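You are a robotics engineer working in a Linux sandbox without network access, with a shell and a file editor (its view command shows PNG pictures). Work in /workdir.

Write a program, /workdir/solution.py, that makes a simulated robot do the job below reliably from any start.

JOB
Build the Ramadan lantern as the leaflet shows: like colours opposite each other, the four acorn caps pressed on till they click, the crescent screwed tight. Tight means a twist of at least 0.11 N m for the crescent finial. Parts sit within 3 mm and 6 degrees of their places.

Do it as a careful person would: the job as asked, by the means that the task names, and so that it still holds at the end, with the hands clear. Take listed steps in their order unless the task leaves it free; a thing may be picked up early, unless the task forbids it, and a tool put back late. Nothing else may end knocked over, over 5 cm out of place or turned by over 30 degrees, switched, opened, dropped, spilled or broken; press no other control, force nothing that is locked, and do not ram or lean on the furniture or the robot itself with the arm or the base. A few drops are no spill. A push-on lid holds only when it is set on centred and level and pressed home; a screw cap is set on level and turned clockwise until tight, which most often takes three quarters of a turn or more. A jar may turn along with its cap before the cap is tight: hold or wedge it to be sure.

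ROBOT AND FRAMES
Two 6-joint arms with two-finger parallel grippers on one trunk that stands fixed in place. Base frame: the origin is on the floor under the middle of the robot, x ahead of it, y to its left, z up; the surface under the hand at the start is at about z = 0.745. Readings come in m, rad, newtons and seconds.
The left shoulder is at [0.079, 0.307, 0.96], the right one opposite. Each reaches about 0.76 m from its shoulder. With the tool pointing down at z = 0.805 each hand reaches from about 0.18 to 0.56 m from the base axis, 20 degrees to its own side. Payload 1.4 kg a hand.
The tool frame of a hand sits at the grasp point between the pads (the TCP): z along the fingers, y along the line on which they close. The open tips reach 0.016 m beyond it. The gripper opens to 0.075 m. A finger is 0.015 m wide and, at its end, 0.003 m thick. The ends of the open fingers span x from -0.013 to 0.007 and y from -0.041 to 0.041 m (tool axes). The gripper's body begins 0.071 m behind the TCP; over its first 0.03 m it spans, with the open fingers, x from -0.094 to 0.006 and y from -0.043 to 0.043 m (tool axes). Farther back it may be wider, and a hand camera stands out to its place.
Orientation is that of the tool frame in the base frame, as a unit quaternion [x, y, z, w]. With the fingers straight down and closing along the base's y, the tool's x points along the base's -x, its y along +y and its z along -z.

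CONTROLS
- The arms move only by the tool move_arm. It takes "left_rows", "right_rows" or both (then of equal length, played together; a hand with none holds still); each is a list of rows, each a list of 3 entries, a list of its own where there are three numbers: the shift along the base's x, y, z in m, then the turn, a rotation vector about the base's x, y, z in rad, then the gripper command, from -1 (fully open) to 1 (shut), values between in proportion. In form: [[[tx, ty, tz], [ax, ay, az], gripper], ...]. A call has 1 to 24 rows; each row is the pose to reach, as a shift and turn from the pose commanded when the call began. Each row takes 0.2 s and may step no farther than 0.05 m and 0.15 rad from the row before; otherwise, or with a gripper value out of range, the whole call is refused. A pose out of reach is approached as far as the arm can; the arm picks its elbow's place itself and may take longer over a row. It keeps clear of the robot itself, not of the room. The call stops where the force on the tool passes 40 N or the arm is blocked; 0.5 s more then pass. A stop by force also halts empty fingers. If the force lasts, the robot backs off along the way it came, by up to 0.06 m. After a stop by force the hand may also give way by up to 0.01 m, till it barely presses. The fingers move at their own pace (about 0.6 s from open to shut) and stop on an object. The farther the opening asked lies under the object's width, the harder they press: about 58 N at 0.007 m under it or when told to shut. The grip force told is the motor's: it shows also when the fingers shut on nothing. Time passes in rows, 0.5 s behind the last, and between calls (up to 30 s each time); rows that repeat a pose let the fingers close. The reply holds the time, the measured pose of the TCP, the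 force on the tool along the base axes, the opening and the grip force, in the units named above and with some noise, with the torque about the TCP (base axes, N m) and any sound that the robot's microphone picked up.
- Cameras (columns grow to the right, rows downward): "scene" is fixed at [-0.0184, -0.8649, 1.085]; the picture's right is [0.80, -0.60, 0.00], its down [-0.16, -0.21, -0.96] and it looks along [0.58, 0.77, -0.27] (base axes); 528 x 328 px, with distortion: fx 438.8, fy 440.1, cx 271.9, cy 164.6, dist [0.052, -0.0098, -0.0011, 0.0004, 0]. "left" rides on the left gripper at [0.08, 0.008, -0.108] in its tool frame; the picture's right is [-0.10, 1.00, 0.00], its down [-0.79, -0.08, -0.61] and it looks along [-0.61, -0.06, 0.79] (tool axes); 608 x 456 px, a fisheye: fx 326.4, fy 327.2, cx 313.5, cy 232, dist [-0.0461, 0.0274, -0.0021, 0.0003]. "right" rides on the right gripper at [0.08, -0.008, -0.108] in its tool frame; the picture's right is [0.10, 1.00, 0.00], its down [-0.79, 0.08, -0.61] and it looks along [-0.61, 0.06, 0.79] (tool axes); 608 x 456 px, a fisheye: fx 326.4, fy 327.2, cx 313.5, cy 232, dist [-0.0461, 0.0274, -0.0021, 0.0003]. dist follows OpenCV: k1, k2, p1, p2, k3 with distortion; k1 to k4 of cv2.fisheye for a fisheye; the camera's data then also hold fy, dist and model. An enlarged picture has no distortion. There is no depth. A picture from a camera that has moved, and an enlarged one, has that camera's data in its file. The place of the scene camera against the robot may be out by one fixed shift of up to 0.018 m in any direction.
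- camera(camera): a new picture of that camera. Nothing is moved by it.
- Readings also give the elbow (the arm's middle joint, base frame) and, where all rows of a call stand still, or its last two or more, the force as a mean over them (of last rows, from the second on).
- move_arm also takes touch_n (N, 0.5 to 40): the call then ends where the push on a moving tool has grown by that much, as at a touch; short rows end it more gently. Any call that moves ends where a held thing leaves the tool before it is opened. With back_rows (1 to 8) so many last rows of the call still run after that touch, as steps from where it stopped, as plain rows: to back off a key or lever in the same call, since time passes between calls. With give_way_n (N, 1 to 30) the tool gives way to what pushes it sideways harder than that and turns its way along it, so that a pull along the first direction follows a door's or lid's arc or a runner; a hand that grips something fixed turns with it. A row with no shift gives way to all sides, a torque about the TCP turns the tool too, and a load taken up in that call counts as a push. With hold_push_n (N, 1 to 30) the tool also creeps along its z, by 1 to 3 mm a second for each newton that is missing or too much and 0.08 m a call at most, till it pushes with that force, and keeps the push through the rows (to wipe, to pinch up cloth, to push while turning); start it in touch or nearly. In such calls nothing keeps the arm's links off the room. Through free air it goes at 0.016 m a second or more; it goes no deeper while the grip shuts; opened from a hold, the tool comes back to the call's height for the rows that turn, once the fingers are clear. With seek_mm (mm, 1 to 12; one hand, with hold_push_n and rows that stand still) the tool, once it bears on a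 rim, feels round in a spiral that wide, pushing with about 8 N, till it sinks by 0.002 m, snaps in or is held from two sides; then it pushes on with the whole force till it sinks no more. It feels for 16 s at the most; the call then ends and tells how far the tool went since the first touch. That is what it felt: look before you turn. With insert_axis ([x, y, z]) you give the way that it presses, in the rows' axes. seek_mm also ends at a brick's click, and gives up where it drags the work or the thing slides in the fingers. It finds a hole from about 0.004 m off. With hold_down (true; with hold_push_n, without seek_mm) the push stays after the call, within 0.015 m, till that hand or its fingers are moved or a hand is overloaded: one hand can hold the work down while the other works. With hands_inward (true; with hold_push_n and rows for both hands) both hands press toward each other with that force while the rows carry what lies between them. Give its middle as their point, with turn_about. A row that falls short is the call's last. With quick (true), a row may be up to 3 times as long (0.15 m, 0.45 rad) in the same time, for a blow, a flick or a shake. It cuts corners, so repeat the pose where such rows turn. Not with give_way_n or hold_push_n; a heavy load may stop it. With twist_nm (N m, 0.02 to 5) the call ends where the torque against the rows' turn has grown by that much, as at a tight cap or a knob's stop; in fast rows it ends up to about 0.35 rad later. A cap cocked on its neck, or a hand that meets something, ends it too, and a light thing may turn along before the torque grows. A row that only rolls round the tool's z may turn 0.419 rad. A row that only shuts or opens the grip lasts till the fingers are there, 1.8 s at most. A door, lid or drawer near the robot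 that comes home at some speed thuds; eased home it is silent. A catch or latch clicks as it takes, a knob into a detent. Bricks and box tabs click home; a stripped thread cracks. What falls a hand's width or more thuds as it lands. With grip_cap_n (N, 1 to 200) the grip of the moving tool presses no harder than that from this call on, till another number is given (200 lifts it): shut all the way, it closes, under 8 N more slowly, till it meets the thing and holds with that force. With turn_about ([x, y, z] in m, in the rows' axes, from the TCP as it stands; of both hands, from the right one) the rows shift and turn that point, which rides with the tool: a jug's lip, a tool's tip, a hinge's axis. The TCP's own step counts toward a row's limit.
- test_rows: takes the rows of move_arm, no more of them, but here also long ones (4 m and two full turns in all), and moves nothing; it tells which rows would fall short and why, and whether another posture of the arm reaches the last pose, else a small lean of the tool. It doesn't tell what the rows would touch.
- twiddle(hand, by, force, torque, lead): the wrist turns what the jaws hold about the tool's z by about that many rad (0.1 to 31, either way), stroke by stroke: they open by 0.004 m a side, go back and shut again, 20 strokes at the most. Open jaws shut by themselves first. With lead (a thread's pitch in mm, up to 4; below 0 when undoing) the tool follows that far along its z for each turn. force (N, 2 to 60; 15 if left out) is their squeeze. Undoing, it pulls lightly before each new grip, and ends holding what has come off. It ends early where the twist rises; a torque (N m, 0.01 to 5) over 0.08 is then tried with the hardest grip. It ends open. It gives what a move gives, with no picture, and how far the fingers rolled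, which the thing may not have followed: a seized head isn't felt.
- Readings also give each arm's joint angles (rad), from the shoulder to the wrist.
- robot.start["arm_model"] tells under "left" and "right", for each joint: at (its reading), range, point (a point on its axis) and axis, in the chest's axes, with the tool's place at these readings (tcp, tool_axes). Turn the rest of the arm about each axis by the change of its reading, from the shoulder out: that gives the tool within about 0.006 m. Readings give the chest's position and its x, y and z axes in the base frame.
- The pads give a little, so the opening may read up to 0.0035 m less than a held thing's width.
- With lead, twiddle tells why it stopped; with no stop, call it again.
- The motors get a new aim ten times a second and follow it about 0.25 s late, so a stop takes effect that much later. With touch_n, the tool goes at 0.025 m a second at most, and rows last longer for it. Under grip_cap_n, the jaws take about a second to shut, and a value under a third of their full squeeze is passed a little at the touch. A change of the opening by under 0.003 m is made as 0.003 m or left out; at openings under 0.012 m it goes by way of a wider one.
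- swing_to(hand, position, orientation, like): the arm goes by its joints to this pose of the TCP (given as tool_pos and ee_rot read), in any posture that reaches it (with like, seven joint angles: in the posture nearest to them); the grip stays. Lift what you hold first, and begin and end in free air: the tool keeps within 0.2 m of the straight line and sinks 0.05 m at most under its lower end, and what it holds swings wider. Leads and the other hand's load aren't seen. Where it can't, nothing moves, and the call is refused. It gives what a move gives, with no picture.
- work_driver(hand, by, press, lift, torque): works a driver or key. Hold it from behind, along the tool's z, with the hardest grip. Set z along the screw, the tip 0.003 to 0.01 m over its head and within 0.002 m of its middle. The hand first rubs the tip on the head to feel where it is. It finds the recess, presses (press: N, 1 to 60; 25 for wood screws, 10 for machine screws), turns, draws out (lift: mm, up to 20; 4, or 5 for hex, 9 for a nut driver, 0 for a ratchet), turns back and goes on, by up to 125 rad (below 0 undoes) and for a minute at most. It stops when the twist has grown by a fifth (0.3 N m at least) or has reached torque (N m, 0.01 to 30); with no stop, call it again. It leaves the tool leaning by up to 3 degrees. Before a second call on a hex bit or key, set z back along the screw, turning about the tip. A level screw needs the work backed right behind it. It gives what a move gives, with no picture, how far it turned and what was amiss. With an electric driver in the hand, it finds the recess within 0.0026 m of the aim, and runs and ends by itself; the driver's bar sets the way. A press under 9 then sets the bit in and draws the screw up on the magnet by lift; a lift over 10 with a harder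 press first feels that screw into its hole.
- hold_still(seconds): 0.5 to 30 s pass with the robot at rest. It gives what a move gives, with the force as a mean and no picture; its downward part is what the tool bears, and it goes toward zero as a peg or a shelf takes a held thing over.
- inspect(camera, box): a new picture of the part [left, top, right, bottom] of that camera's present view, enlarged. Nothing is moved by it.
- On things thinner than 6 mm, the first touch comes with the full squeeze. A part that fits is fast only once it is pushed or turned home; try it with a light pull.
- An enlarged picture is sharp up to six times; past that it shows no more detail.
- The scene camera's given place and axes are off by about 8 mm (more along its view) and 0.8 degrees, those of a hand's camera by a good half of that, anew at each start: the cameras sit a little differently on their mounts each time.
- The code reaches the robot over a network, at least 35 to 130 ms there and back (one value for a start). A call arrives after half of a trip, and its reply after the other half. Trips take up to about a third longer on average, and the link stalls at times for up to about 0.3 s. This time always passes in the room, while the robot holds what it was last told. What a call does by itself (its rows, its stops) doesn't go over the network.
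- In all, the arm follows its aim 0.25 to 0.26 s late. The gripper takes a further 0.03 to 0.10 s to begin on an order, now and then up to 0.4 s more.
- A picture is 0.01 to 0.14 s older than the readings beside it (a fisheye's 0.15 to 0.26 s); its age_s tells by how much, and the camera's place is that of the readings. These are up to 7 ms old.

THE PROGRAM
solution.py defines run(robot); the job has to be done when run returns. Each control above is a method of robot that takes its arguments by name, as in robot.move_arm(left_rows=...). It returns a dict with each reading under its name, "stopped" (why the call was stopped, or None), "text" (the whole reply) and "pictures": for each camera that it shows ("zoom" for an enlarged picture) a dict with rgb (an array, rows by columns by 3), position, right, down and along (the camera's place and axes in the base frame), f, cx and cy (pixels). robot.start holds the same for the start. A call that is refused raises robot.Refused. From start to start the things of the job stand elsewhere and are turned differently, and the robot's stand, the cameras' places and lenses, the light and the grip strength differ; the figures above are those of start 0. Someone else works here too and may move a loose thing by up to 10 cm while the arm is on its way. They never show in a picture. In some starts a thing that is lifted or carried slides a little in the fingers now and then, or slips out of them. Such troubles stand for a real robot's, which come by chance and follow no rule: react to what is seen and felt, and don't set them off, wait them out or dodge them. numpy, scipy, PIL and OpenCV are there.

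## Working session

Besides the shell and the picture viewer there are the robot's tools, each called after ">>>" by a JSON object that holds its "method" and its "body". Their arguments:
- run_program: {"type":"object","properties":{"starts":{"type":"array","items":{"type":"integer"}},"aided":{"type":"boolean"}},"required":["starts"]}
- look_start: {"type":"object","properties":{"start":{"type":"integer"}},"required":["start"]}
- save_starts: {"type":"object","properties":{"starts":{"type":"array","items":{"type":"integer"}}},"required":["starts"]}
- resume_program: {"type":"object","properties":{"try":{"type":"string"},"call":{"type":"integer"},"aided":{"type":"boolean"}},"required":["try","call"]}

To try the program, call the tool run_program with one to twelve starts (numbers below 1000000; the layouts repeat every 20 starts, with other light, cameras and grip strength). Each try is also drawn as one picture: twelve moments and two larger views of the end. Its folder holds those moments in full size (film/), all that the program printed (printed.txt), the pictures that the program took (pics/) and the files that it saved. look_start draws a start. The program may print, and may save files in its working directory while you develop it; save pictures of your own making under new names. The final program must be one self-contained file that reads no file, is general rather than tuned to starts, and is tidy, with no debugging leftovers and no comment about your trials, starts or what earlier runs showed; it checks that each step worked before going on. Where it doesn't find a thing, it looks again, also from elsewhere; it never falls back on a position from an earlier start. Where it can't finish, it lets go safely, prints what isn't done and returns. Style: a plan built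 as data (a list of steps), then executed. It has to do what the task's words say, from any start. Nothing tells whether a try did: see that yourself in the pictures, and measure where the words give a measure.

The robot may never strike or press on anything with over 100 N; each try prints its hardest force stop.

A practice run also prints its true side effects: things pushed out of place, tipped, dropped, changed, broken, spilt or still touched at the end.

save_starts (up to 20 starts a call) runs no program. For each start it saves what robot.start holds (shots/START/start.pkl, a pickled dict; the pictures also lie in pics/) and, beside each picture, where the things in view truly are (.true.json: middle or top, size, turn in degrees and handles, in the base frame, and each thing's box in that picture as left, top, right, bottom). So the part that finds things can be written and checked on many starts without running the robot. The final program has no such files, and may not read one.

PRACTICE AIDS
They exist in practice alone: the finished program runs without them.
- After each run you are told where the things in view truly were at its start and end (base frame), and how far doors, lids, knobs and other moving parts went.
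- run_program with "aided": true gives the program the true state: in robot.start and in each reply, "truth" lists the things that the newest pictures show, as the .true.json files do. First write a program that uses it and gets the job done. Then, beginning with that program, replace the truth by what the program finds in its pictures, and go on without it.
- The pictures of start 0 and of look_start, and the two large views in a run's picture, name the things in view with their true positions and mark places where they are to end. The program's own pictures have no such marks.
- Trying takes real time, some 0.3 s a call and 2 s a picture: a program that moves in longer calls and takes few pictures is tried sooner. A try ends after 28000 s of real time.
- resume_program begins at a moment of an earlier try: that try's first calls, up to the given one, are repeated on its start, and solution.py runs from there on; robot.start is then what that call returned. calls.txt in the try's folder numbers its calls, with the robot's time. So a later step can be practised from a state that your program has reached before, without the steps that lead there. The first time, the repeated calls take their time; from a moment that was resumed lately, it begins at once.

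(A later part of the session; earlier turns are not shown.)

```bash
cd /workdir; cat solution.py; ls runs/029_start14 runs/029_start14/film; tail -18 runs/029_start14/calls.txt | cut -c1-260; dev/lg 028_start14 | tail -120 | cut -c1-170
```

```text
import numpy as np
from scipy.spatial.transform import Rotation as R
def run(robot):
    r=robot.start;R0=R.from_quat(r['right_ee_rot'])
    def yaw(r): return np.degrees((R.from_quat(r['right_ee_rot'])*R0.inv()).as_rotvec()[2])
    def go(step,n,thr):
        nonlocal r
        off=(R.from_quat(r['right_ee_rot']).as_matrix()[:,2]*.014).tolist()
        r=robot.move_arm(right_rows=[[[0,0,-.004*min(1,(k+1)/3)],[0,0,step*(k+1)],1] for k in range(n)],twist_nm=thr,turn_about=off)
        print('step %+.3f thr %.2f -> yaw %.1f Mz %.2f'%(step,thr,yaw(r),r['right_moment'][2]),(r['stopped'] or 'ran through')[:18],r.get('heard',''),'z %.4f'%r['right_tool_pos'][2])
        return r['stopped']
    go(-.005,24,.11);go(-.005,24,.11)
    for thr in (.06,.11,.15,.2,.3):
        if not go(.006,24,thr): break
    for thr in (.11,.15,.2,.3,.45,.6,.8,1.1):
        for _ in range(2):
            if go(-.012,24,thr): break
        else: break
    robot.move_arm(right_rows=[[[0,0,0],[0,0,0],.5]]*2)
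    robot.move_arm(right_rows=[[[0,0,.01*k],[0,0,0],.5] for k in range(1,6)])
runs/029_start14:
calls.txt
film
film.png
printed.txt
solution.py

runs/029_start14/film:
00_1404s.png
01_1480s.png
02_1646s.png
03_1733s.png
04_1825s.png
05_1922s.png
06_2135s.png
07_2250s.png
08_2369s.png
09_2495s.png
10_2769s.png
11_2769s.png
1122 2705.7 s move_arm
1123 2713.4 s move_arm
1124 2714.8 s move_arm
1125 2716.3 s move_arm
1126 2721.2 s move_arm
1127 2723.6 s move_arm
1128 2732.6 s move_arm
1129 2736.8 s move_arm
1130 2738.4 s move_arm
1131 2743.6 s move_arm
1132 2744.9 s move_arm
1133 2746.8 s move_arm
1134 2749.1 s move_arm
1135 2752.6 s move_arm
1136 2762.0 s move_arm
1137 2767.2 s move_arm
1138 2768.4 s move_arm
1139 2769.2 s move_arm
2146.3 relax n1 off [-1.6,-2.2,0.7,-0.2,0.1,-0.3] z 218.7 w 3.9 M [0,0.01,-0.02] 
2151.6 fit060 examine crescent q0.81 n271 s0.9 [-0.1,0.7,-1.5,0.7,-0,-1] far+0.00
2151.6 fit061 examine crescent q0.81 n271 s0.3 [-0.1,0.6,-1.6,0.7,-0,-1] 
2151.6 fit062 sight_lantern lantern q0.56 n646 s1.6 [-0.7,0,0.4,0,0.2,0.3] far+0.00
2151.6 > on pin [0.1,-0.1,0.9,0.6,0.6,-119.9]
2151.6 > clasp crescent right tilt 60 head 65 cost 1.02 yaw 60 z 179.8
2161.3 fit063 sight_lantern lantern q0.61 n82 s3.6 [0.9,1.1,1.1,0.1,0,1.1] far+0.03
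2172.1 reach_down n15 off [0.6,0.6,-1.5,-0.2,0,-0.1] z 212.8 w 17.9 
2175.0 stroke n5 off [-0.6,1.7,1.7,0.1,-0.3,0.3] z 216.0 w 3.9 M [0.01,-0.03,0.09] 
2197.8 twist n79 off [1.8,-0.3,1.2,0.3,0,-0.2] z 215.6 w 3.9 M [-0.04,-0.06,0.08] 
2198.6 relax n1 off [0.7,-0.5,0.6,-0.2,-0,-0.1] z 214.5 w 3.9 M [0.02,-0.06,0] 
2208.6 fit064 examine crescent q0.78 n273 s0.9 [0.3,-0.6,1.1,0.2,0.7,1.6] far+0.00
2208.6 fit065 examine crescent q0.78 n273 s0.4 [0.3,-0.6,1.1,0.2,0.7,1.6] 
2208.6 fit066 sight_lantern lantern q0.59 n1067 s3.2 [-0.8,-1.9,0.3,0,0.3,-0.9] far+0.01
2208.6 > on pin [-0,0.1,2.1,0.8,-1.1,152]
2208.6 > clasp crescent left tilt 40 head -23 cost 0.81 yaw -28 z 181.0
2213.0 fit067 sight_lantern lantern q0.54 n390 s2.9 [0.4,0.4,0.7,-0.2,0.3,-0.3] far+0.02
2221.4 reach_down n15 off [-0,-0.4,-1.6,-0,0.2,0.1] z 216.0 w 17.9 
2224.2 stroke n5 off [0.1,0,-1.1,-0.1,0,0.3] z 216.5 w 3.9 M [-0.12,-0.11,-0.03] 
2245.6 twist n79 off [-0.1,-0.6,-1.6,-0.1,-0.1,0] z 216.0 w 3.9 M [0,-0.02,0.07] 
2246.4 relax n1 off [-1.2,-2.4,0.6,-0,-0.1,-0.3] z 215.7 w 3.9 M [-0.01,0.04,-0.06] 
2251.8 fit068 examine crescent q0.74 n264 s1.1 [-0.4,0.4,-1.6,-0.1,-1,-0.9] far-0.00
2251.8 fit069 examine crescent q0.74 n264 s0.4 [-0.5,0.3,-1.7,-0.1,-1,-0.9] 
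2251.8 fit070 sight_lantern lantern q0.58 n1056 s1.7 [-0.5,-0.4,-0.3,-0.1,0.2,0.1] far+0.01
2251.8 > on pin [0,0.1,1.1,0.4,-0.9,62]
2251.8 > clasp crescent right tilt 60 head 67 cost 0.70 yaw 62 z 180.0
2262.5 fit071 sight_lantern lantern q0.64 n99 s3.4 [1.7,1.4,1.1,0.1,0,0.6] far+0.01
2273.3 reach_down n15 off [-1.3,2.5,0.8,-0,-0.1,0.4] z 215.3 w 17.9 
2275.8 reach_down n9 off [-0.6,0.1,-0.2,0.1,0.2,0] z 214.3 w 17.9 
2278.6 stroke n5 off [-1.4,1.2,1,0.2,0,0.2] z 215.5 w 3.9 M [0.14,0.07,-0.03] 
2300.8 twist n79 off [1.3,-0.3,1,0.2,0.2,0] z 215.6 w 3.9 M [-0.01,-0.09,0.06] 
2301.6 relax n1 off [1.3,-0.6,1,0.1,-0.2,-0.2] z 214.9 w 3.9 M [-0.02,-0.06,0.02] 
2311.6 fit072 examine crescent q0.77 n270 s0.8 [0.4,-0.5,0.8,-0.9,0.3,1.4] far+0.00
2311.6 fit073 examine crescent q0.77 n271 s0.3 [0.4,-0.5,0.8,-0.9,0.3,1.4] 
2311.6 fit074 sight_lantern lantern q0.56 n700 s2.3 [-1.6,-1.3,0.3,-0,0.1,-0.5] far+0.01
2311.6 > on pin [0.6,-0.5,1.3,-0,-0,-26.1]
2311.6 > clasp crescent left tilt 30 head -21 cost 0.79 yaw -26 z 180.2
2316.4 fit075 sight_lantern lantern q0.59 n575 s3.3 [-0.4,0.9,0.4,-0.1,0.4,-0.2] far+0.01
2324.7 reach_down n15 off [-1,-1.4,0.4,0,-0,-0.3] z 217.7 w 17.9 
2327.5 stroke n5 off [-1.1,-0.5,0.2,0.2,0.1,0] z 217.6 w 4.2 M [-0.05,-0.1,-0.02] 
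2348.5 twist n79 off [0.4,-0.5,0.7,-0.1,-0.5,0.2] z 218.0 w 4.2 M [-0.02,-0.03,0.12] 
2349.3 relax n1 off [0.4,-0.2,0.4,-0.1,0.1,0] z 217.3 w 4.2 M [-0.03,0.02,0.02] 
2354.2 fit076 examine crescent q0.82 n262 s0.5 [0.1,0.9,-0.1,0.8,-0.1,0.3] far-0.00
2354.2 fit077 examine crescent q0.82 n262 s0.5 [0.1,0.9,-0.1,0.8,-0.1,0.3] 
2354.2 fit078 sight_lantern lantern q0.56 n666 s1.7 [0.7,-0.4,0.4,0.1,0.2,0.1] far+0.00
2354.2 > on pin [0.3,0.3,1.1,0.7,0.5,-114.9]
2354.2 > clasp crescent right tilt 50 head 70 cost 0.63 yaw 65 z 180.0
2364.2 fit079 sight_lantern lantern q0.52 n218 s2.6 [1.2,1.2,0.7,0.1,-0.1,-0] far+0.01
2375.0 reach_down n15 off [2,-0.5,0.2,-0.1,-0,-0.2] z 215.7 w 17.9 
2377.4 reach_down n9 off [2.1,-0.6,0.1,-0.1,-0.1,-0.1] z 215.6 w 17.9 
2379.9 reach_down n9 off [-0.2,1.4,0.7,-0.1,-0.2,0.1] z 216.1 w 17.9 
2382.8 stroke n5 off [0.8,0.7,1.7,0.2,-0,-0.2] z 217.1 w 3.9 M [-0.09,0.16,0.01] 
2405.4 twist n79 off [1.8,-0.3,1.5,0.1,-0.1,-0.1] z 217.1 w 3.9 M [0.04,-0.1,0.04] 
2406.2 relax n1 off [1.2,-1.2,0.8,0.1,-0.1,-0.2] z 216.2 w 3.9 M [0.07,-0.07,0.03] 
2415.7 fit080 examine crescent q0.79 n273 s1.5 [-0.4,-2.6,1.4,-0.3,0.4,-0] far-0.00
2415.7 fit081 examine crescent q0.79 n273 s0.7 [-0.4,-2.7,1.3,-0.3,0.4,-0] 
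2415.7 fit082 sight_lantern lantern q0.60 n1011 s4.0 [-2.5,-3.6,0.3,0.1,0.2,-0.2] far+0.01
2415.7 > on pin [1.1,-0,2.6,0.3,-0.5,155.8]
2415.7 > clasp crescent left tilt 30 head -19 cost 0.72 yaw -24 z 181.5
2420.2 fit083 sight_lantern lantern q0.56 n531 s3.8 [1.2,2.4,0.6,-0.1,0.4,-0.1] far+0.02
2428.6 reach_down n15 off [-0.2,0.4,-0.2,0,0,-0] z 218.5 w 18.2 
2431.4 stroke n5 off [-0,-0.4,0.1,-0,0.2,0.2] z 218.9 w 3.9 M [-0.03,-0.05,0.02] 
2453.2 twist n79 off [0.1,-1,-0.2,0.2,0.2,0.1] z 218.6 w 3.9 M [-0.07,-0.1,0.08] 
2454.0 relax n1 off [-1.1,-1.9,0.6,-0.1,-0.1,-0.3] z 218.5 w 3.9 M [-0.06,-0.05,-0.02] 
2459.9 fit084 examine crescent q0.79 n269 s1.7 [0.9,2.4,-2.4,0,-0.1,-0.3] far+0.00
2459.9 fit085 examine crescent q0.79 n269 s0.8 [0.9,2.4,-2.4,0,-0.1,-0.3] 
2459.9 fit086 sight_lantern lantern q0.59 n967 s1.6 [-0.1,-0.2,0,-0,0.2,0.3] far+0.00
2459.9 > on pin [0.8,-0.1,0.5,0.5,-0.3,66]
2459.9 > clasp crescent right tilt 50 head 71 cost 0.62 yaw 66 z 179.4
2468.9 fit087 sight_lantern lantern q0.49 n217 s2.8 [1.9,0.6,0.7,0.2,-0.1,-0.3] far+0.01
2479.8 reach_down n15 off [2.5,0.3,-0.7,0.1,-0.3,-0] z 214.2 w 17.9 
2482.2 reach_down n9 off [0.2,1,-0.6,0,-0.1,0.1] z 214.3 w 17.9 
2485.1 stroke n5 off [1.1,0.2,0.5,0.3,-0.1,-0] z 215.4 w 3.9 M [0.08,0.04,-0.03] 
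2507.8 twist n79 off [0.6,0.7,0.5,0,-0,0.1] z 215.4 w 3.9 M [-0.02,-0.09,0.03] 
2508.6 relax n1 off [1.4,-0.6,0.5,-0.1,-0,-0.2] z 214.4 w 3.9 M [0,-0.04,0.03] 
2518.8 fit088 examine crescent q0.77 n260 s1.0 [-1.2,-1.7,-0,-0.2,-0,-0.3] far+0.00
2518.8 fit089 examine crescent q0.77 n260 s0.5 [-1.2,-1.8,-0.1,-0.2,-0,-0.3] 
2518.8 fit090 sight_lantern lantern q0.59 n1029 s2.6 [-2.4,-1.8,0.2,-0,0.1,0] far+0.00
2518.8 > on pin [0.5,-0.6,0.3,0.3,0.2,-23.3]
2518.8 > clasp crescent left tilt 30 head -18 cost 0.69 yaw -23 z 179.2
2524.1 fit091 sight_lantern lantern q0.58 n548 s3.2 [0.5,1.2,0.1,-0.3,0.4,-0] far+0.01
2532.6 reach_down n15 off [1.6,0.4,-1,0,0.1,-0] z 214.9 w 17.9 
2535.0 reach_down n9 off [0.4,-1.3,-0.7,-0.1,0,-0] z 215.2 w 17.9 
2537.8 stroke n5 off [0.1,-0.9,-0.7,-0.1,0,-0.2] z 215.2 w 4.2 M [0.08,-0.02,0.01] 
2558.8 twist n79 off [-0.2,-1.3,-0.6,-0,-0.1,0.1] z 215.3 w 4.2 M [-0.05,-0.09,0.05] 
2559.7 relax n1 off [-1,-1.9,0.6,-0.1,-0,-0.2] z 215.0 w 4.2 M [-0.02,-0.09,-0.02] 
2565.4 fit092 examine crescent q0.78 n272 s1.0 [1.3,1.5,-0.5,-0,0.1,-0.3] far+0.00
2565.4 fit093 examine crescent q0.78 n271 s0.5 [1.3,1.5,-0.5,-0.1,0.1,-0.3] 
2565.4 fit094 sight_lantern lantern q0.60 n1083 s1.6 [0.2,-0.1,-0.1,-0.1,0.2,0.3] far+0.00
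2565.4 > on pin [0.6,-0.3,0.2,0.1,0.3,-113.2]
2565.4 > clasp crescent right tilt 40 head 72 cost 0.70 yaw 67 z 179.1
2574.6 fit095 sight_lantern lantern q0.54 n376 s2.1 [1.4,1,0.4,-0.1,0.1,-0.1] far+0.00
2583.1 reach_down n15 off [-1,1.5,-0.4,-0.1,0,0.2] z 215.0 w 17.9 
2585.5 reach_down n9 off [0.5,0.4,-0.8,-0.1,0,0.1] z 214.6 w 17.9 
2588.3 stroke n5 off [-0.4,1.3,0.3,0,-0,0.3] z 215.6 w 3.9 M [0.08,-0.01,-0.02] 
2610.1 twist n79 off [1,-0.7,0.2,0.1,0.1,-0] z 215.6 w 3.9 M [-0.03,-0.1,0.1] 
2610.9 relax n1 off [1.5,-1.2,0.5,-0,-0.1,-0.1] z 214.5 w 3.9 M [0.02,-0.05,0] 
2620.4 fit096 examine crescent q0.76 n272 s0.7 [-0.9,-0.7,0.8,-0.2,-0.1,0.1] far-0.00
2620.4 fit097 examine crescent q0.76 n272 s0.7 [-0.9,-0.7,0.8,-0.2,-0.1,0.1] 
2620.4 fit098 sight_lantern lantern q0.58 n897 s2.2 [-1.8,-1.6,0.2,0.1,0.1,0] far+0.00
2620.4 > on pin [0.7,-0,0.6,0.1,0.1,157.7]
2620.4 > clasp crescent left tilt 30 head -17 cost 0.66 yaw -22 z 179.5
2625.6 fit099 sight_lantern lantern q0.57 n556 s2.2 [-0.5,0.2,0.1,-0.1,0.3,-0.2] far+0.01
2636.8 reach_down n15 off [-0.3,-1.2,0.5,-0.1,-0.1,-0.2] z 216.7 w 18.2 
2639.6 stroke n5 off [-0.3,-0.7,0.7,0,-0.4,0] z 217.0 w 3.9 M [-0.07,0.02,-0.01] 
2659.9 twist n79 off [0,-0.9,1,-0,-0.5,0.2] z 217.2 w 3.9 M [-0.08,-0.03,0.08] 
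2660.7 relax n1 off [-0.7,-1.6,0.1,-0,0.1,-0.1] z 216.3 w 3.9 M [-0.04,0.01,-0.01] 
2666.6 fit100 examine crescent q0.78 n274 s0.6 [0.4,0.4,-0.9,0.5,0,-0.4] far+0.00
2666.6 fit101 examine crescent q0.78 n274 s0.2 [0.4,0.4,-0.9,0.6,0,-0.4] 
2666.6 fit102 sight_lantern lantern q0.64 n817 s1.2 [0.7,0.7,-0.1,0,0.1,0.1] far-0.00
2666.6 > on pin [0.7,-0.5,-0,0.5,-0.3,68.2]
2666.6 > clasp crescent right tilt 40 head 73 cost 0.66 yaw 68 z 178.9
2675.3 fit103 sight_lantern lantern q0.55 n355 s2.7 [1.9,0.8,-0.4,-0,0.2,0.5] far+0.00
2683.7 reach_down n15 off [-1.1,1.4,0.4,-0.1,-0,0.3] z 214.8 w 17.9 
2686.1 reach_down n9 off [0.1,0.1,-1.2,-0.1,0.1,-0.2] z 213.2 w 17.9 
2688.9 stroke n5 off [-0.1,-0.2,-0.2,0.1,0.2,0] z 214.2 w 4.2 M [0.12,-0.03,-0.02] 
2713.4 ! move_arm stopped in row 19 (right hand): the torque grew by the amount asked; the commanded pose is now the measured one {'stopped in row 19 (right hand)': 'the 
2713.4 twist n79 off [0,0,0,0,0,0] z 213.8 w 4.2 M [0.02,-0.05,0.08] 
2714.2 relax n1 off [-0,-0,-0.1,-0,0,-0] z 213.7 w 4.2 M [0.05,-0.04,0.13] 
2717.6 STEP 19 end
```

View /workdir/runs/029_start14/film.png

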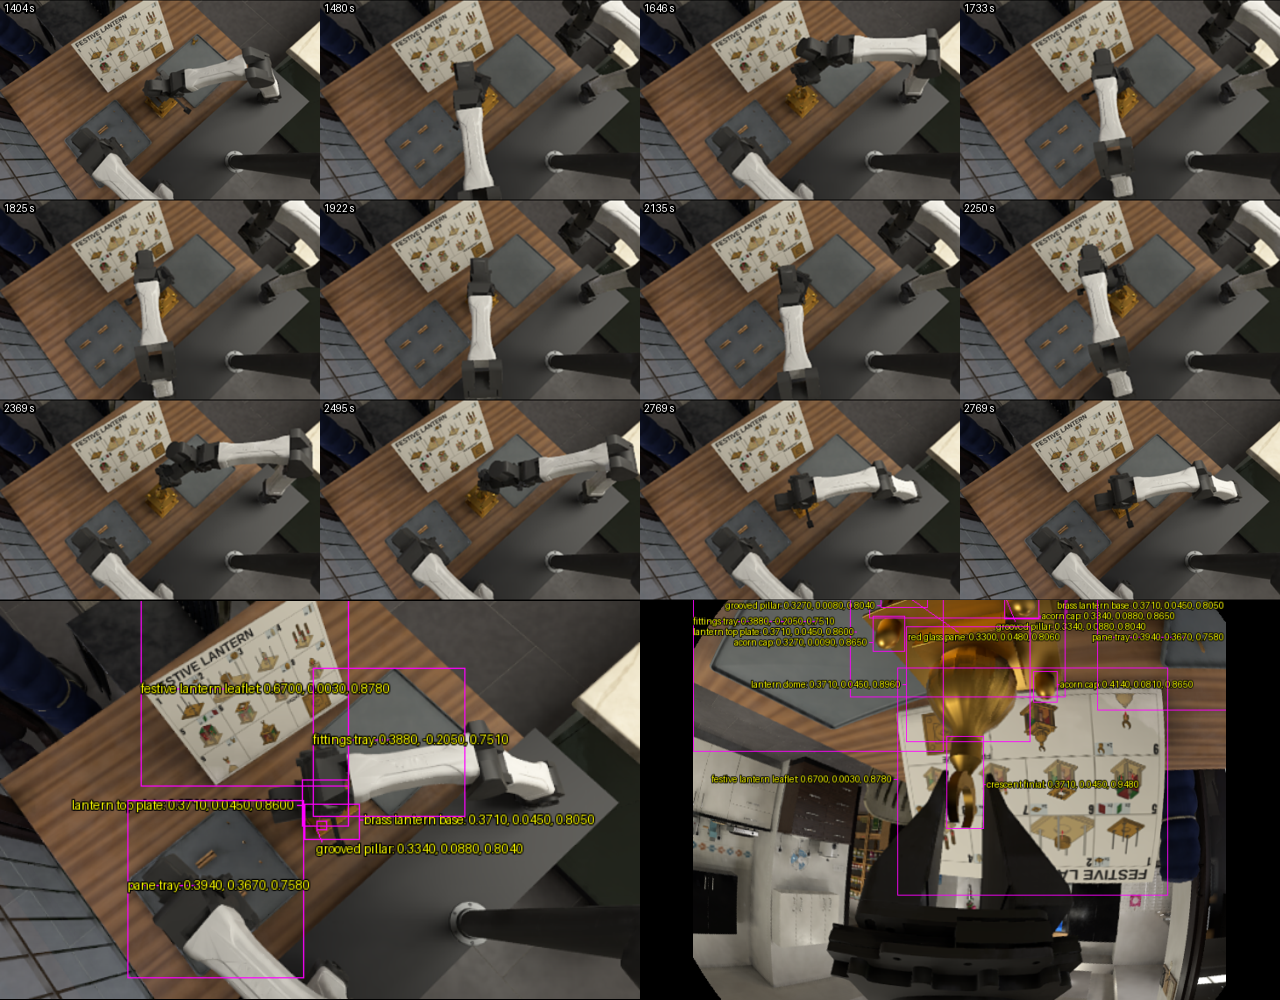

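```bash
cd /workdir; cat dev/ed.py build.py dev/fresh.py dev/dry.py; cat src/30_vision.py
```

```text
def sub(f,a,b,n=1):
    f='/workdir/'+f;s=open(f).read(); assert a in s,(f,a); open(f,'w').write(s.replace(a,b,n))
def span(f,a,b,new):
    f='/workdir/'+f;s=open(f).read(); i=s.index(a); j=s.index(b,i) if b else len(s); open(f,'w').write(s[:i]+new+s[j:])
import glob,sys
text='\n\n'.join(open(f).read().rstrip('\n')+'\n' for f in sorted(glob.glob('/workdir/src/*.py')))
open('/workdir/dev/core.py','w').write(text)
if sys.argv[1:]==['final']: open('/workdir/solution.py','w').write(text)
"""fresh.py UNTIL [loose]"""
import sys,subprocess
subprocess.run(['python3','/workdir/build.py'])
open('/workdir/solution.py','w').write(f"import sys; sys.path.insert(0,'/workdir/dev')\nfrom harness import *\ndef run(robot): dev_run(robot,until={sys.argv[1]},strict={len(sys.argv)<3})\n")
"""dry.py RUN... : runs the plan from state01 on an ideal robot with ideal sight (planning logic only)"""
import sys; sys.path.insert(0,'/workdir/dev')
import harness
from harness import *
import core,os
os.makedirs('/tmp/dry',exist_ok=True);os.chdir('/tmp/dry')
B=[None];TW=[0]
def play(s,commands,**o):
    b=B[0];s.command=commands[-1];s.joints=s.goal.copy();s.heard+=' snap' if s.push[2]<-9 else '';NOW[0]+=.2*len(commands)+.6
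    if s.push[2]<-.5 and s.push[2]>-3: s.joints=s.model.joints(shift(z=-.0015)@s.aim)
    s.width=s.gap if s.gap>0 else s.held_width
    if o.get('twist_nm'):
        TW[0]+=len(commands)*.02
        if TW[0]>8: TW[0]=0;return 'twist'
Arm.play=play
Arm.take_command=lambda s:None
def look(s,points=None): return Picture(s.lens,s.model,s.joints,s.command-s.joints,s.width)
Arm.look=look
rng=np.random.default_rng(0)
def fit(picture,shape,guess,root,others=(),colour=None,tries=3):
    who=sys._getframe(1).f_code.co_name;q=.8
    if who=='fit_resting': guess=sys._getframe(3).f_locals['pose']
    return Fit(guess,q,spread(.3,.3,.2,.2)**2,100)
core.fit_shape=fit;core.likeliest=harness._lk;Bench.examine=harness._ex
_shut=Handler.shut
def shut(s,arm,grip,kind): arm.held_width=grip.width;_shut(s,arm,grip,kind)
Handler.shut=shut
V=len(sys.argv)==2
def lg(*a):
    if V and str(a[0]).startswith(' >'): print(*a)
harness.log=lg
for run in sys.argv[1:]:
    b=load_state(f'/workdir/runs/{run}/state01.pkl',None);B[0]=b;[a.__dict__.update(held=None,grip=None,way_out=None) for a in b.arms];out=[];t00=time.time();NOW[0]=0
    for i,step in list(enumerate(PLAN))[1:]:
        t0=time.time()
        try: step.action(b,step)
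        except Trouble as e:
            out.append(f'{i}:{e}');pass
            for a in b.arms: a.held=a.way_out=None
            if step.seat is not None and step.action.__name__!='press':
                b.built.append(Thing(step.kind,step.seat))
                for t in b.loose:
                    if t.kind is step.kind: b.loose.remove(t);break
        if V: print(i,step.text,'%.1fs'%(time.time()-t0),'%.0f'%NOW[0])
    print(run,b.lantern[:2,3],'cpu %.0f sim %.0f'%(time.time()-t00,NOW[0]),out,flush=True)
# ---------------------------------------------------------------------------- pictures

WOOD, GREY, BRASS, RED, GREEN, PALE, UNSEEN = range(7)
USUAL_WOOD = np.array([4.42, 0.38, 0.47])


def camera_pose(shot):
    pose = shift(*shot["position"])
    pose[:3, :3] = Rotation.from_matrix(np.array([shot["right"], shot["down"], shot["along"]]).T).as_matrix()
    return pose


class Picture:
    """One picture of a hand camera, with the state of its arm."""

    def __init__(self, shot, model, joints, strain, gap, wood=USUAL_WOOD):
        self.shot, self.joints, self.strain, self.wood = shot, joints, strain, wood
        self.rgb = np.asarray(shot["rgb"])
        self.gripper = gripper_shape(gap, camera=False)
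        self.place(model)

    def place(self, model):
        self.tool = model.tool(self.joints, self.strain)
        self.camera = self.tool @ model.mount

    @cached_property
    def features(self):
        """Log brightness, redness and yellowness, which the strength of the light leaves alone."""
        logs = np.log(cv2.GaussianBlur(self.rgb.astype(np.float32), (0, 0), 0.8) + 12)
        return np.dstack([logs.mean(2), 1.5 * (logs[..., 0] - logs[..., 1]), 1.5 * (logs[..., 1] - logs[..., 2])])

    def measure_wood(self):
        woodlike = (np.abs(self.features - USUAL_WOOD) < (0.8, 0.22, 0.27)).all(2)
        if woodlike.sum() > 10000:
            self.wood = np.median(self.features[woodlike], axis=0)
        return self.wood

    @cached_property
    def materials(self):
        """Labels each pixel by its colour, which is judged against that of the table's wood."""
        light, red, yellow = np.moveaxis(self.features - self.wood, 2, 0)
        hue, warmth = red - yellow, red + yellow
        tests = {RED: hue > 0.24, GREEN: (hue < -0.25) & (red < -0.45), BRASS: (hue < -0.25) & (yellow > -0.1),
                 UNSEEN: (light < -0.75) | (warmth > 0.35), PALE: (red < -0.17) & (light + 0.8 * warmth > -0.22),
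                 GREY: warmth < -0.45}
        return np.select(list(tests.values()), list(tests), WOOD).astype(np.uint8)

    def project(self, points):
        """Pixels of world points; far outside the picture for points that are not in front of the lens."""
        local = apply(inverse(self.camera), points)
        across, depth = local[..., :2], local[..., 2]
        if self.shot.get("model") == "fisheye":
            radius = np.linalg.norm(across, axis=-1) + 1e-12
            angle = np.arctan2(radius, depth).clip(max=1.5)
            scale = angle * np.polyval([*self.shot["dist"][3::-1], 1], angle ** 2) / radius
        else:
            scale = 1 / np.maximum(depth, 1e-4)
        focal = self.shot["f"], self.shot.get("fy", self.shot["f"])
        return across * scale[..., None] * focal + (self.shot["cx"], self.shot["cy"])

    def contains(self, pixels, margin=3):
        return ((pixels > margin) & (pixels < np.array(self.rgb.shape[1::-1]) - 1 - margin)).all(-1)

    def edges(self, shape, pose, others=()):
        """The shape's visible edge points: in the world, in pixels, their outward normals there, and outline flags."""
        eye = self.camera[:3, 3]
        rows = shape.edges(apply(inverse(pose), eye))
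        points = apply(pose, rows[:, :3])
        pixels = self.project(points)
        seen = self.contains(pixels)
        for other, place in [(self.gripper, self.tool), *others]:
            local = inverse(place)
            seen[seen] = ~other.hides(apply(local, points[seen]), apply(local, eye))
        rows, points, pixels = rows[seen], points[seen], pixels[seen]
        along, outward = [self.project(points + 1e-4 * rows[:, i:i + 3] @ pose[:3, :3].T) - pixels for i in (3, 6)]
        normals = unit(along[:, ::-1] * [1, -1])
        normals *= np.where((normals * outward).sum(1) < 0, -1, 1)[:, None]
        return points, pixels, normals, rows[:, 9] > 0

    def slopes(self, points, normals, pivot):
        """How far each edge point moves along its normal (pixels) as the thing is nudged about the pivot."""
        pixels = self.project(points)
        by_shift = np.stack([((self.project(points + 1e-5 * axis) - pixels) * normals).sum(1) for axis in np.eye(3)], 1) / 1e-5
        return np.c_[by_shift, np.cross(points - pivot, by_shift)]

    def contrasts(self, pixels, normals, reach):
        """The steps of the features along each normal, from -reach to reach pixels."""
        line = pixels[:, None] + np.arange(-reach - 1, reach + 2)[:, None] * normals[:, None]
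        total = 0
        for aside in range(-2, 3):
            grid = (line + aside * normals[:, None, ::-1] * [1, -1]).astype(np.float32)
            total = total + cv2.remap(self.features, grid, None, cv2.INTER_LINEAR, borderMode=cv2.BORDER_REPLICATE)
        return (total[:, 2:] - total[:, :-2]) / 10

    def plausible(self, pixels, normals, reach, outline, colour):
        """How well the colours on either side suit an edge of the thing, from -reach to reach pixels."""
        line = (pixels[:, None] + np.arange(-reach - 4, reach + 5)[:, None] * normals[:, None]).astype(np.float32)
        share = ndimage.uniform_filter1d(cv2.remap((self.materials == colour).astype(np.float32), line, None, cv2.INTER_LINEAR), 5)
        inside, outside = share[:, :-8], share[:, 8:]
        return np.where(outline[:, None], (0.35 + 0.65 * inside) * (1 - 0.35 * outside), 0.35 + 0.325 * (inside + outside))

    def tinted(self, shape, pose, others, colour):
        """The share of the shape's visible edges that have the colour beside them."""
        columns, rows = self.edges(shape, pose, others)[1].astype(int).T
        return ndimage.maximum_filter(self.materials == colour, 7)[rows, columns].sum() / max(1, len(rows))


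@dataclass
class Fit:
    """A shape's pose as fitted to a picture; quality is about the share of its edges that were found."""
    pose: np.ndarray
    quality: float = 0.0
    covariance: np.ndarray = field(default_factory=lambda: np.eye(6))
    count: int = 0
    surprise: float = 0.0

    def merit(self):
        return self.quality - 0.002 * self.surprise ** 2


def spread(across, up, tip, yaw):
    """The square root of a pose's covariance, from millimetres and degrees."""
    return np.diag([across * MM, across * MM, up * MM, tip * DEG, tip * DEG, yaw * DEG])


def spread_about(frame, pose, millimetres, degrees):
    """The same for a pose that may be off by shifts along, and turns about, the axes of another frame."""
    axes, lever = frame[:3, :3], pose[:3, 3] - frame[:3, 3]
    root = np.block([[axes, np.cross(axes.T, lever).T], [np.zeros((3, 3)), axes]])
    return root * np.r_[np.array(millimetres) * MM, np.array(degrees) * DEG]


def edge_peaks(contrasts):
    """Places and weights of the candidate edges along each search line."""
    strength = np.linalg.norm(contrasts, axis=2)
    before, middle, after = strength[:, :-2], strength[:, 1:-1], strength[:, 2:]
    peak = np.where((middle > before) & (middle >= after), middle, 0)
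    reach = peak.shape[1] // 2
    places = np.arange(-reach, reach + 1) + (peak > 0) * 0.5 * (before - after) / np.minimum(before - 2 * middle + after, -1e-9)
    return places, peak ** 2 / (peak ** 2 + 0.03 ** 2) * peak / (peak.max(1, keepdims=True) + 1e-9)


def edge_shares(slopes):
    """How much each edge point counts: the more, the fewer others tell the same about the pose."""
    slopes = slopes * np.repeat([MM, DEG], 3)
    leverage = (slopes @ np.linalg.inv(slopes.T @ slopes + np.eye(6)) * slopes).sum(1)
    shares = (leverage / leverage.sum() + 1 / len(slopes)).clip(max=0.08)
    return shares / shares.sum()


def search_edges(weights, shares, slopes, offset, scale, random):
    """The change of pose, in units of its spread, that lays most of the edges on edges of the picture."""
    reach = weights.shape[1] // 2
    guesses = np.vstack([np.zeros(6), random.normal(size=(3000, 6)) * scale])
    blur = max(1.5, scale * np.sqrt((slopes ** 2).sum(1).mean()) / 4)
    keep = np.searchsorted(np.cumsum(shares), (np.arange(300) + 0.5) / 300)
    weights, slopes = weights[keep], slopes[keep]
    while True:
        table = ndimage.gaussian_filter1d(ndimage.maximum_filter1d(weights, int(blur) | 1, axis=1), blur / 2, axis=1)
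        table -= table.mean(1, keepdims=True)
        table[:, [0, -1]] = 0
        columns = (np.rint(guesses @ slopes.T) + reach).clip(0, 2 * reach).astype(int)
        scores = table[np.arange(len(table)), columns].mean(1) - 0.002 * ((guesses + offset) ** 2).sum(1)
        best = guesses[np.argsort(-scores)[:60]]
        if blur <= 1.5:
            return best[0]
        blur = max(1.5, 0.7 * blur)
        root = np.linalg.cholesky(np.linalg.inv(1.5 * slopes.T @ slopes / len(slopes) / blur ** 2 + np.eye(6) / (0.4 * scale) ** 2))
        guesses = np.vstack([best, np.repeat(best, 25, 0) + random.normal(size=(1500, 6)) @ root.T])


def fit_once(picture, shape, pose, guess, root, others, colour, scales, random):
    """Searches from one starting pose, over so many spreads in each round."""
    for scale in scales:
        points, pixels, normals, outline = picture.edges(shape, pose, others)
        if len(points) < 12:
            return Fit(guess, covariance=root @ root.T)
        raw = picture.slopes(points, normals, pose[:3, 3])
        slopes, shares = raw @ root, edge_shares(raw)
        offset = np.linalg.solve(root, difference(pose, guess))
        reach = int(np.clip(3 * scale * np.sqrt((slopes ** 2).sum(1).mean()), 6, 90))
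        places, weights = edge_peaks(picture.contrasts(pixels, normals, reach + 1))
        change = np.zeros(6)
        if scale:
            suited = 1 if colour is None else picture.plausible(pixels, normals, reach, outline, colour)
            change = search_edges(weights * suited, shares, slopes, offset, scale, random)
        for width in (3, 2.5, 2, 2, 1.5, 1.5) if scale else (2, 1.5, 1.5, 1.2, 1.2):
            misses = places - (slopes @ change)[:, None]
            votes = weights * np.exp(-0.5 * (misses / width) ** 2)
            support = votes.sum(1)
            trust = support / (support + 0.15) * shares * min(0.25 * len(points), 12 * len(points) ** 0.25)
            miss = (votes * misses).sum(1) / (support + 1e-9)
            normal = (slopes.T * trust) @ slopes + np.eye(6)
            change = change + np.linalg.solve(normal, slopes.T @ (trust * miss) - change - offset)
        pose = nudged(pose, root @ change)
    return Fit(pose, support @ shares, root @ np.linalg.inv(normal) @ root.T, len(points), np.linalg.norm(change + offset))


def fit_shape(picture, shape, guess, root, others=(), colour=None, tries=3):
    """Fits the shape's edges to the picture; root is the square root of the guess's covariance."""
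    random = np.random.default_rng(0)
    starts = [guess] + [nudged(guess, root @ random.normal(size=6) * 0.7) for _ in range(tries - 1)]
    best = max((fit_once(picture, shape, start, guess, root, others, colour, (1, 0.25, 0, 0), random) for start in starts),
               key=Fit.merit)
    again = [fit_once(picture, shape, best.pose, guess, root, others, None, (scale, 0, 0), random) for scale in (0.5, 0.2)]
    best = max([best] + again, key=Fit.merit)
    if colour not in (None, PALE):   # white takes on the tint of what is near
        best.quality *= min(1, picture.tinted(shape, best.pose, others, colour) / 0.2)
    return best
```

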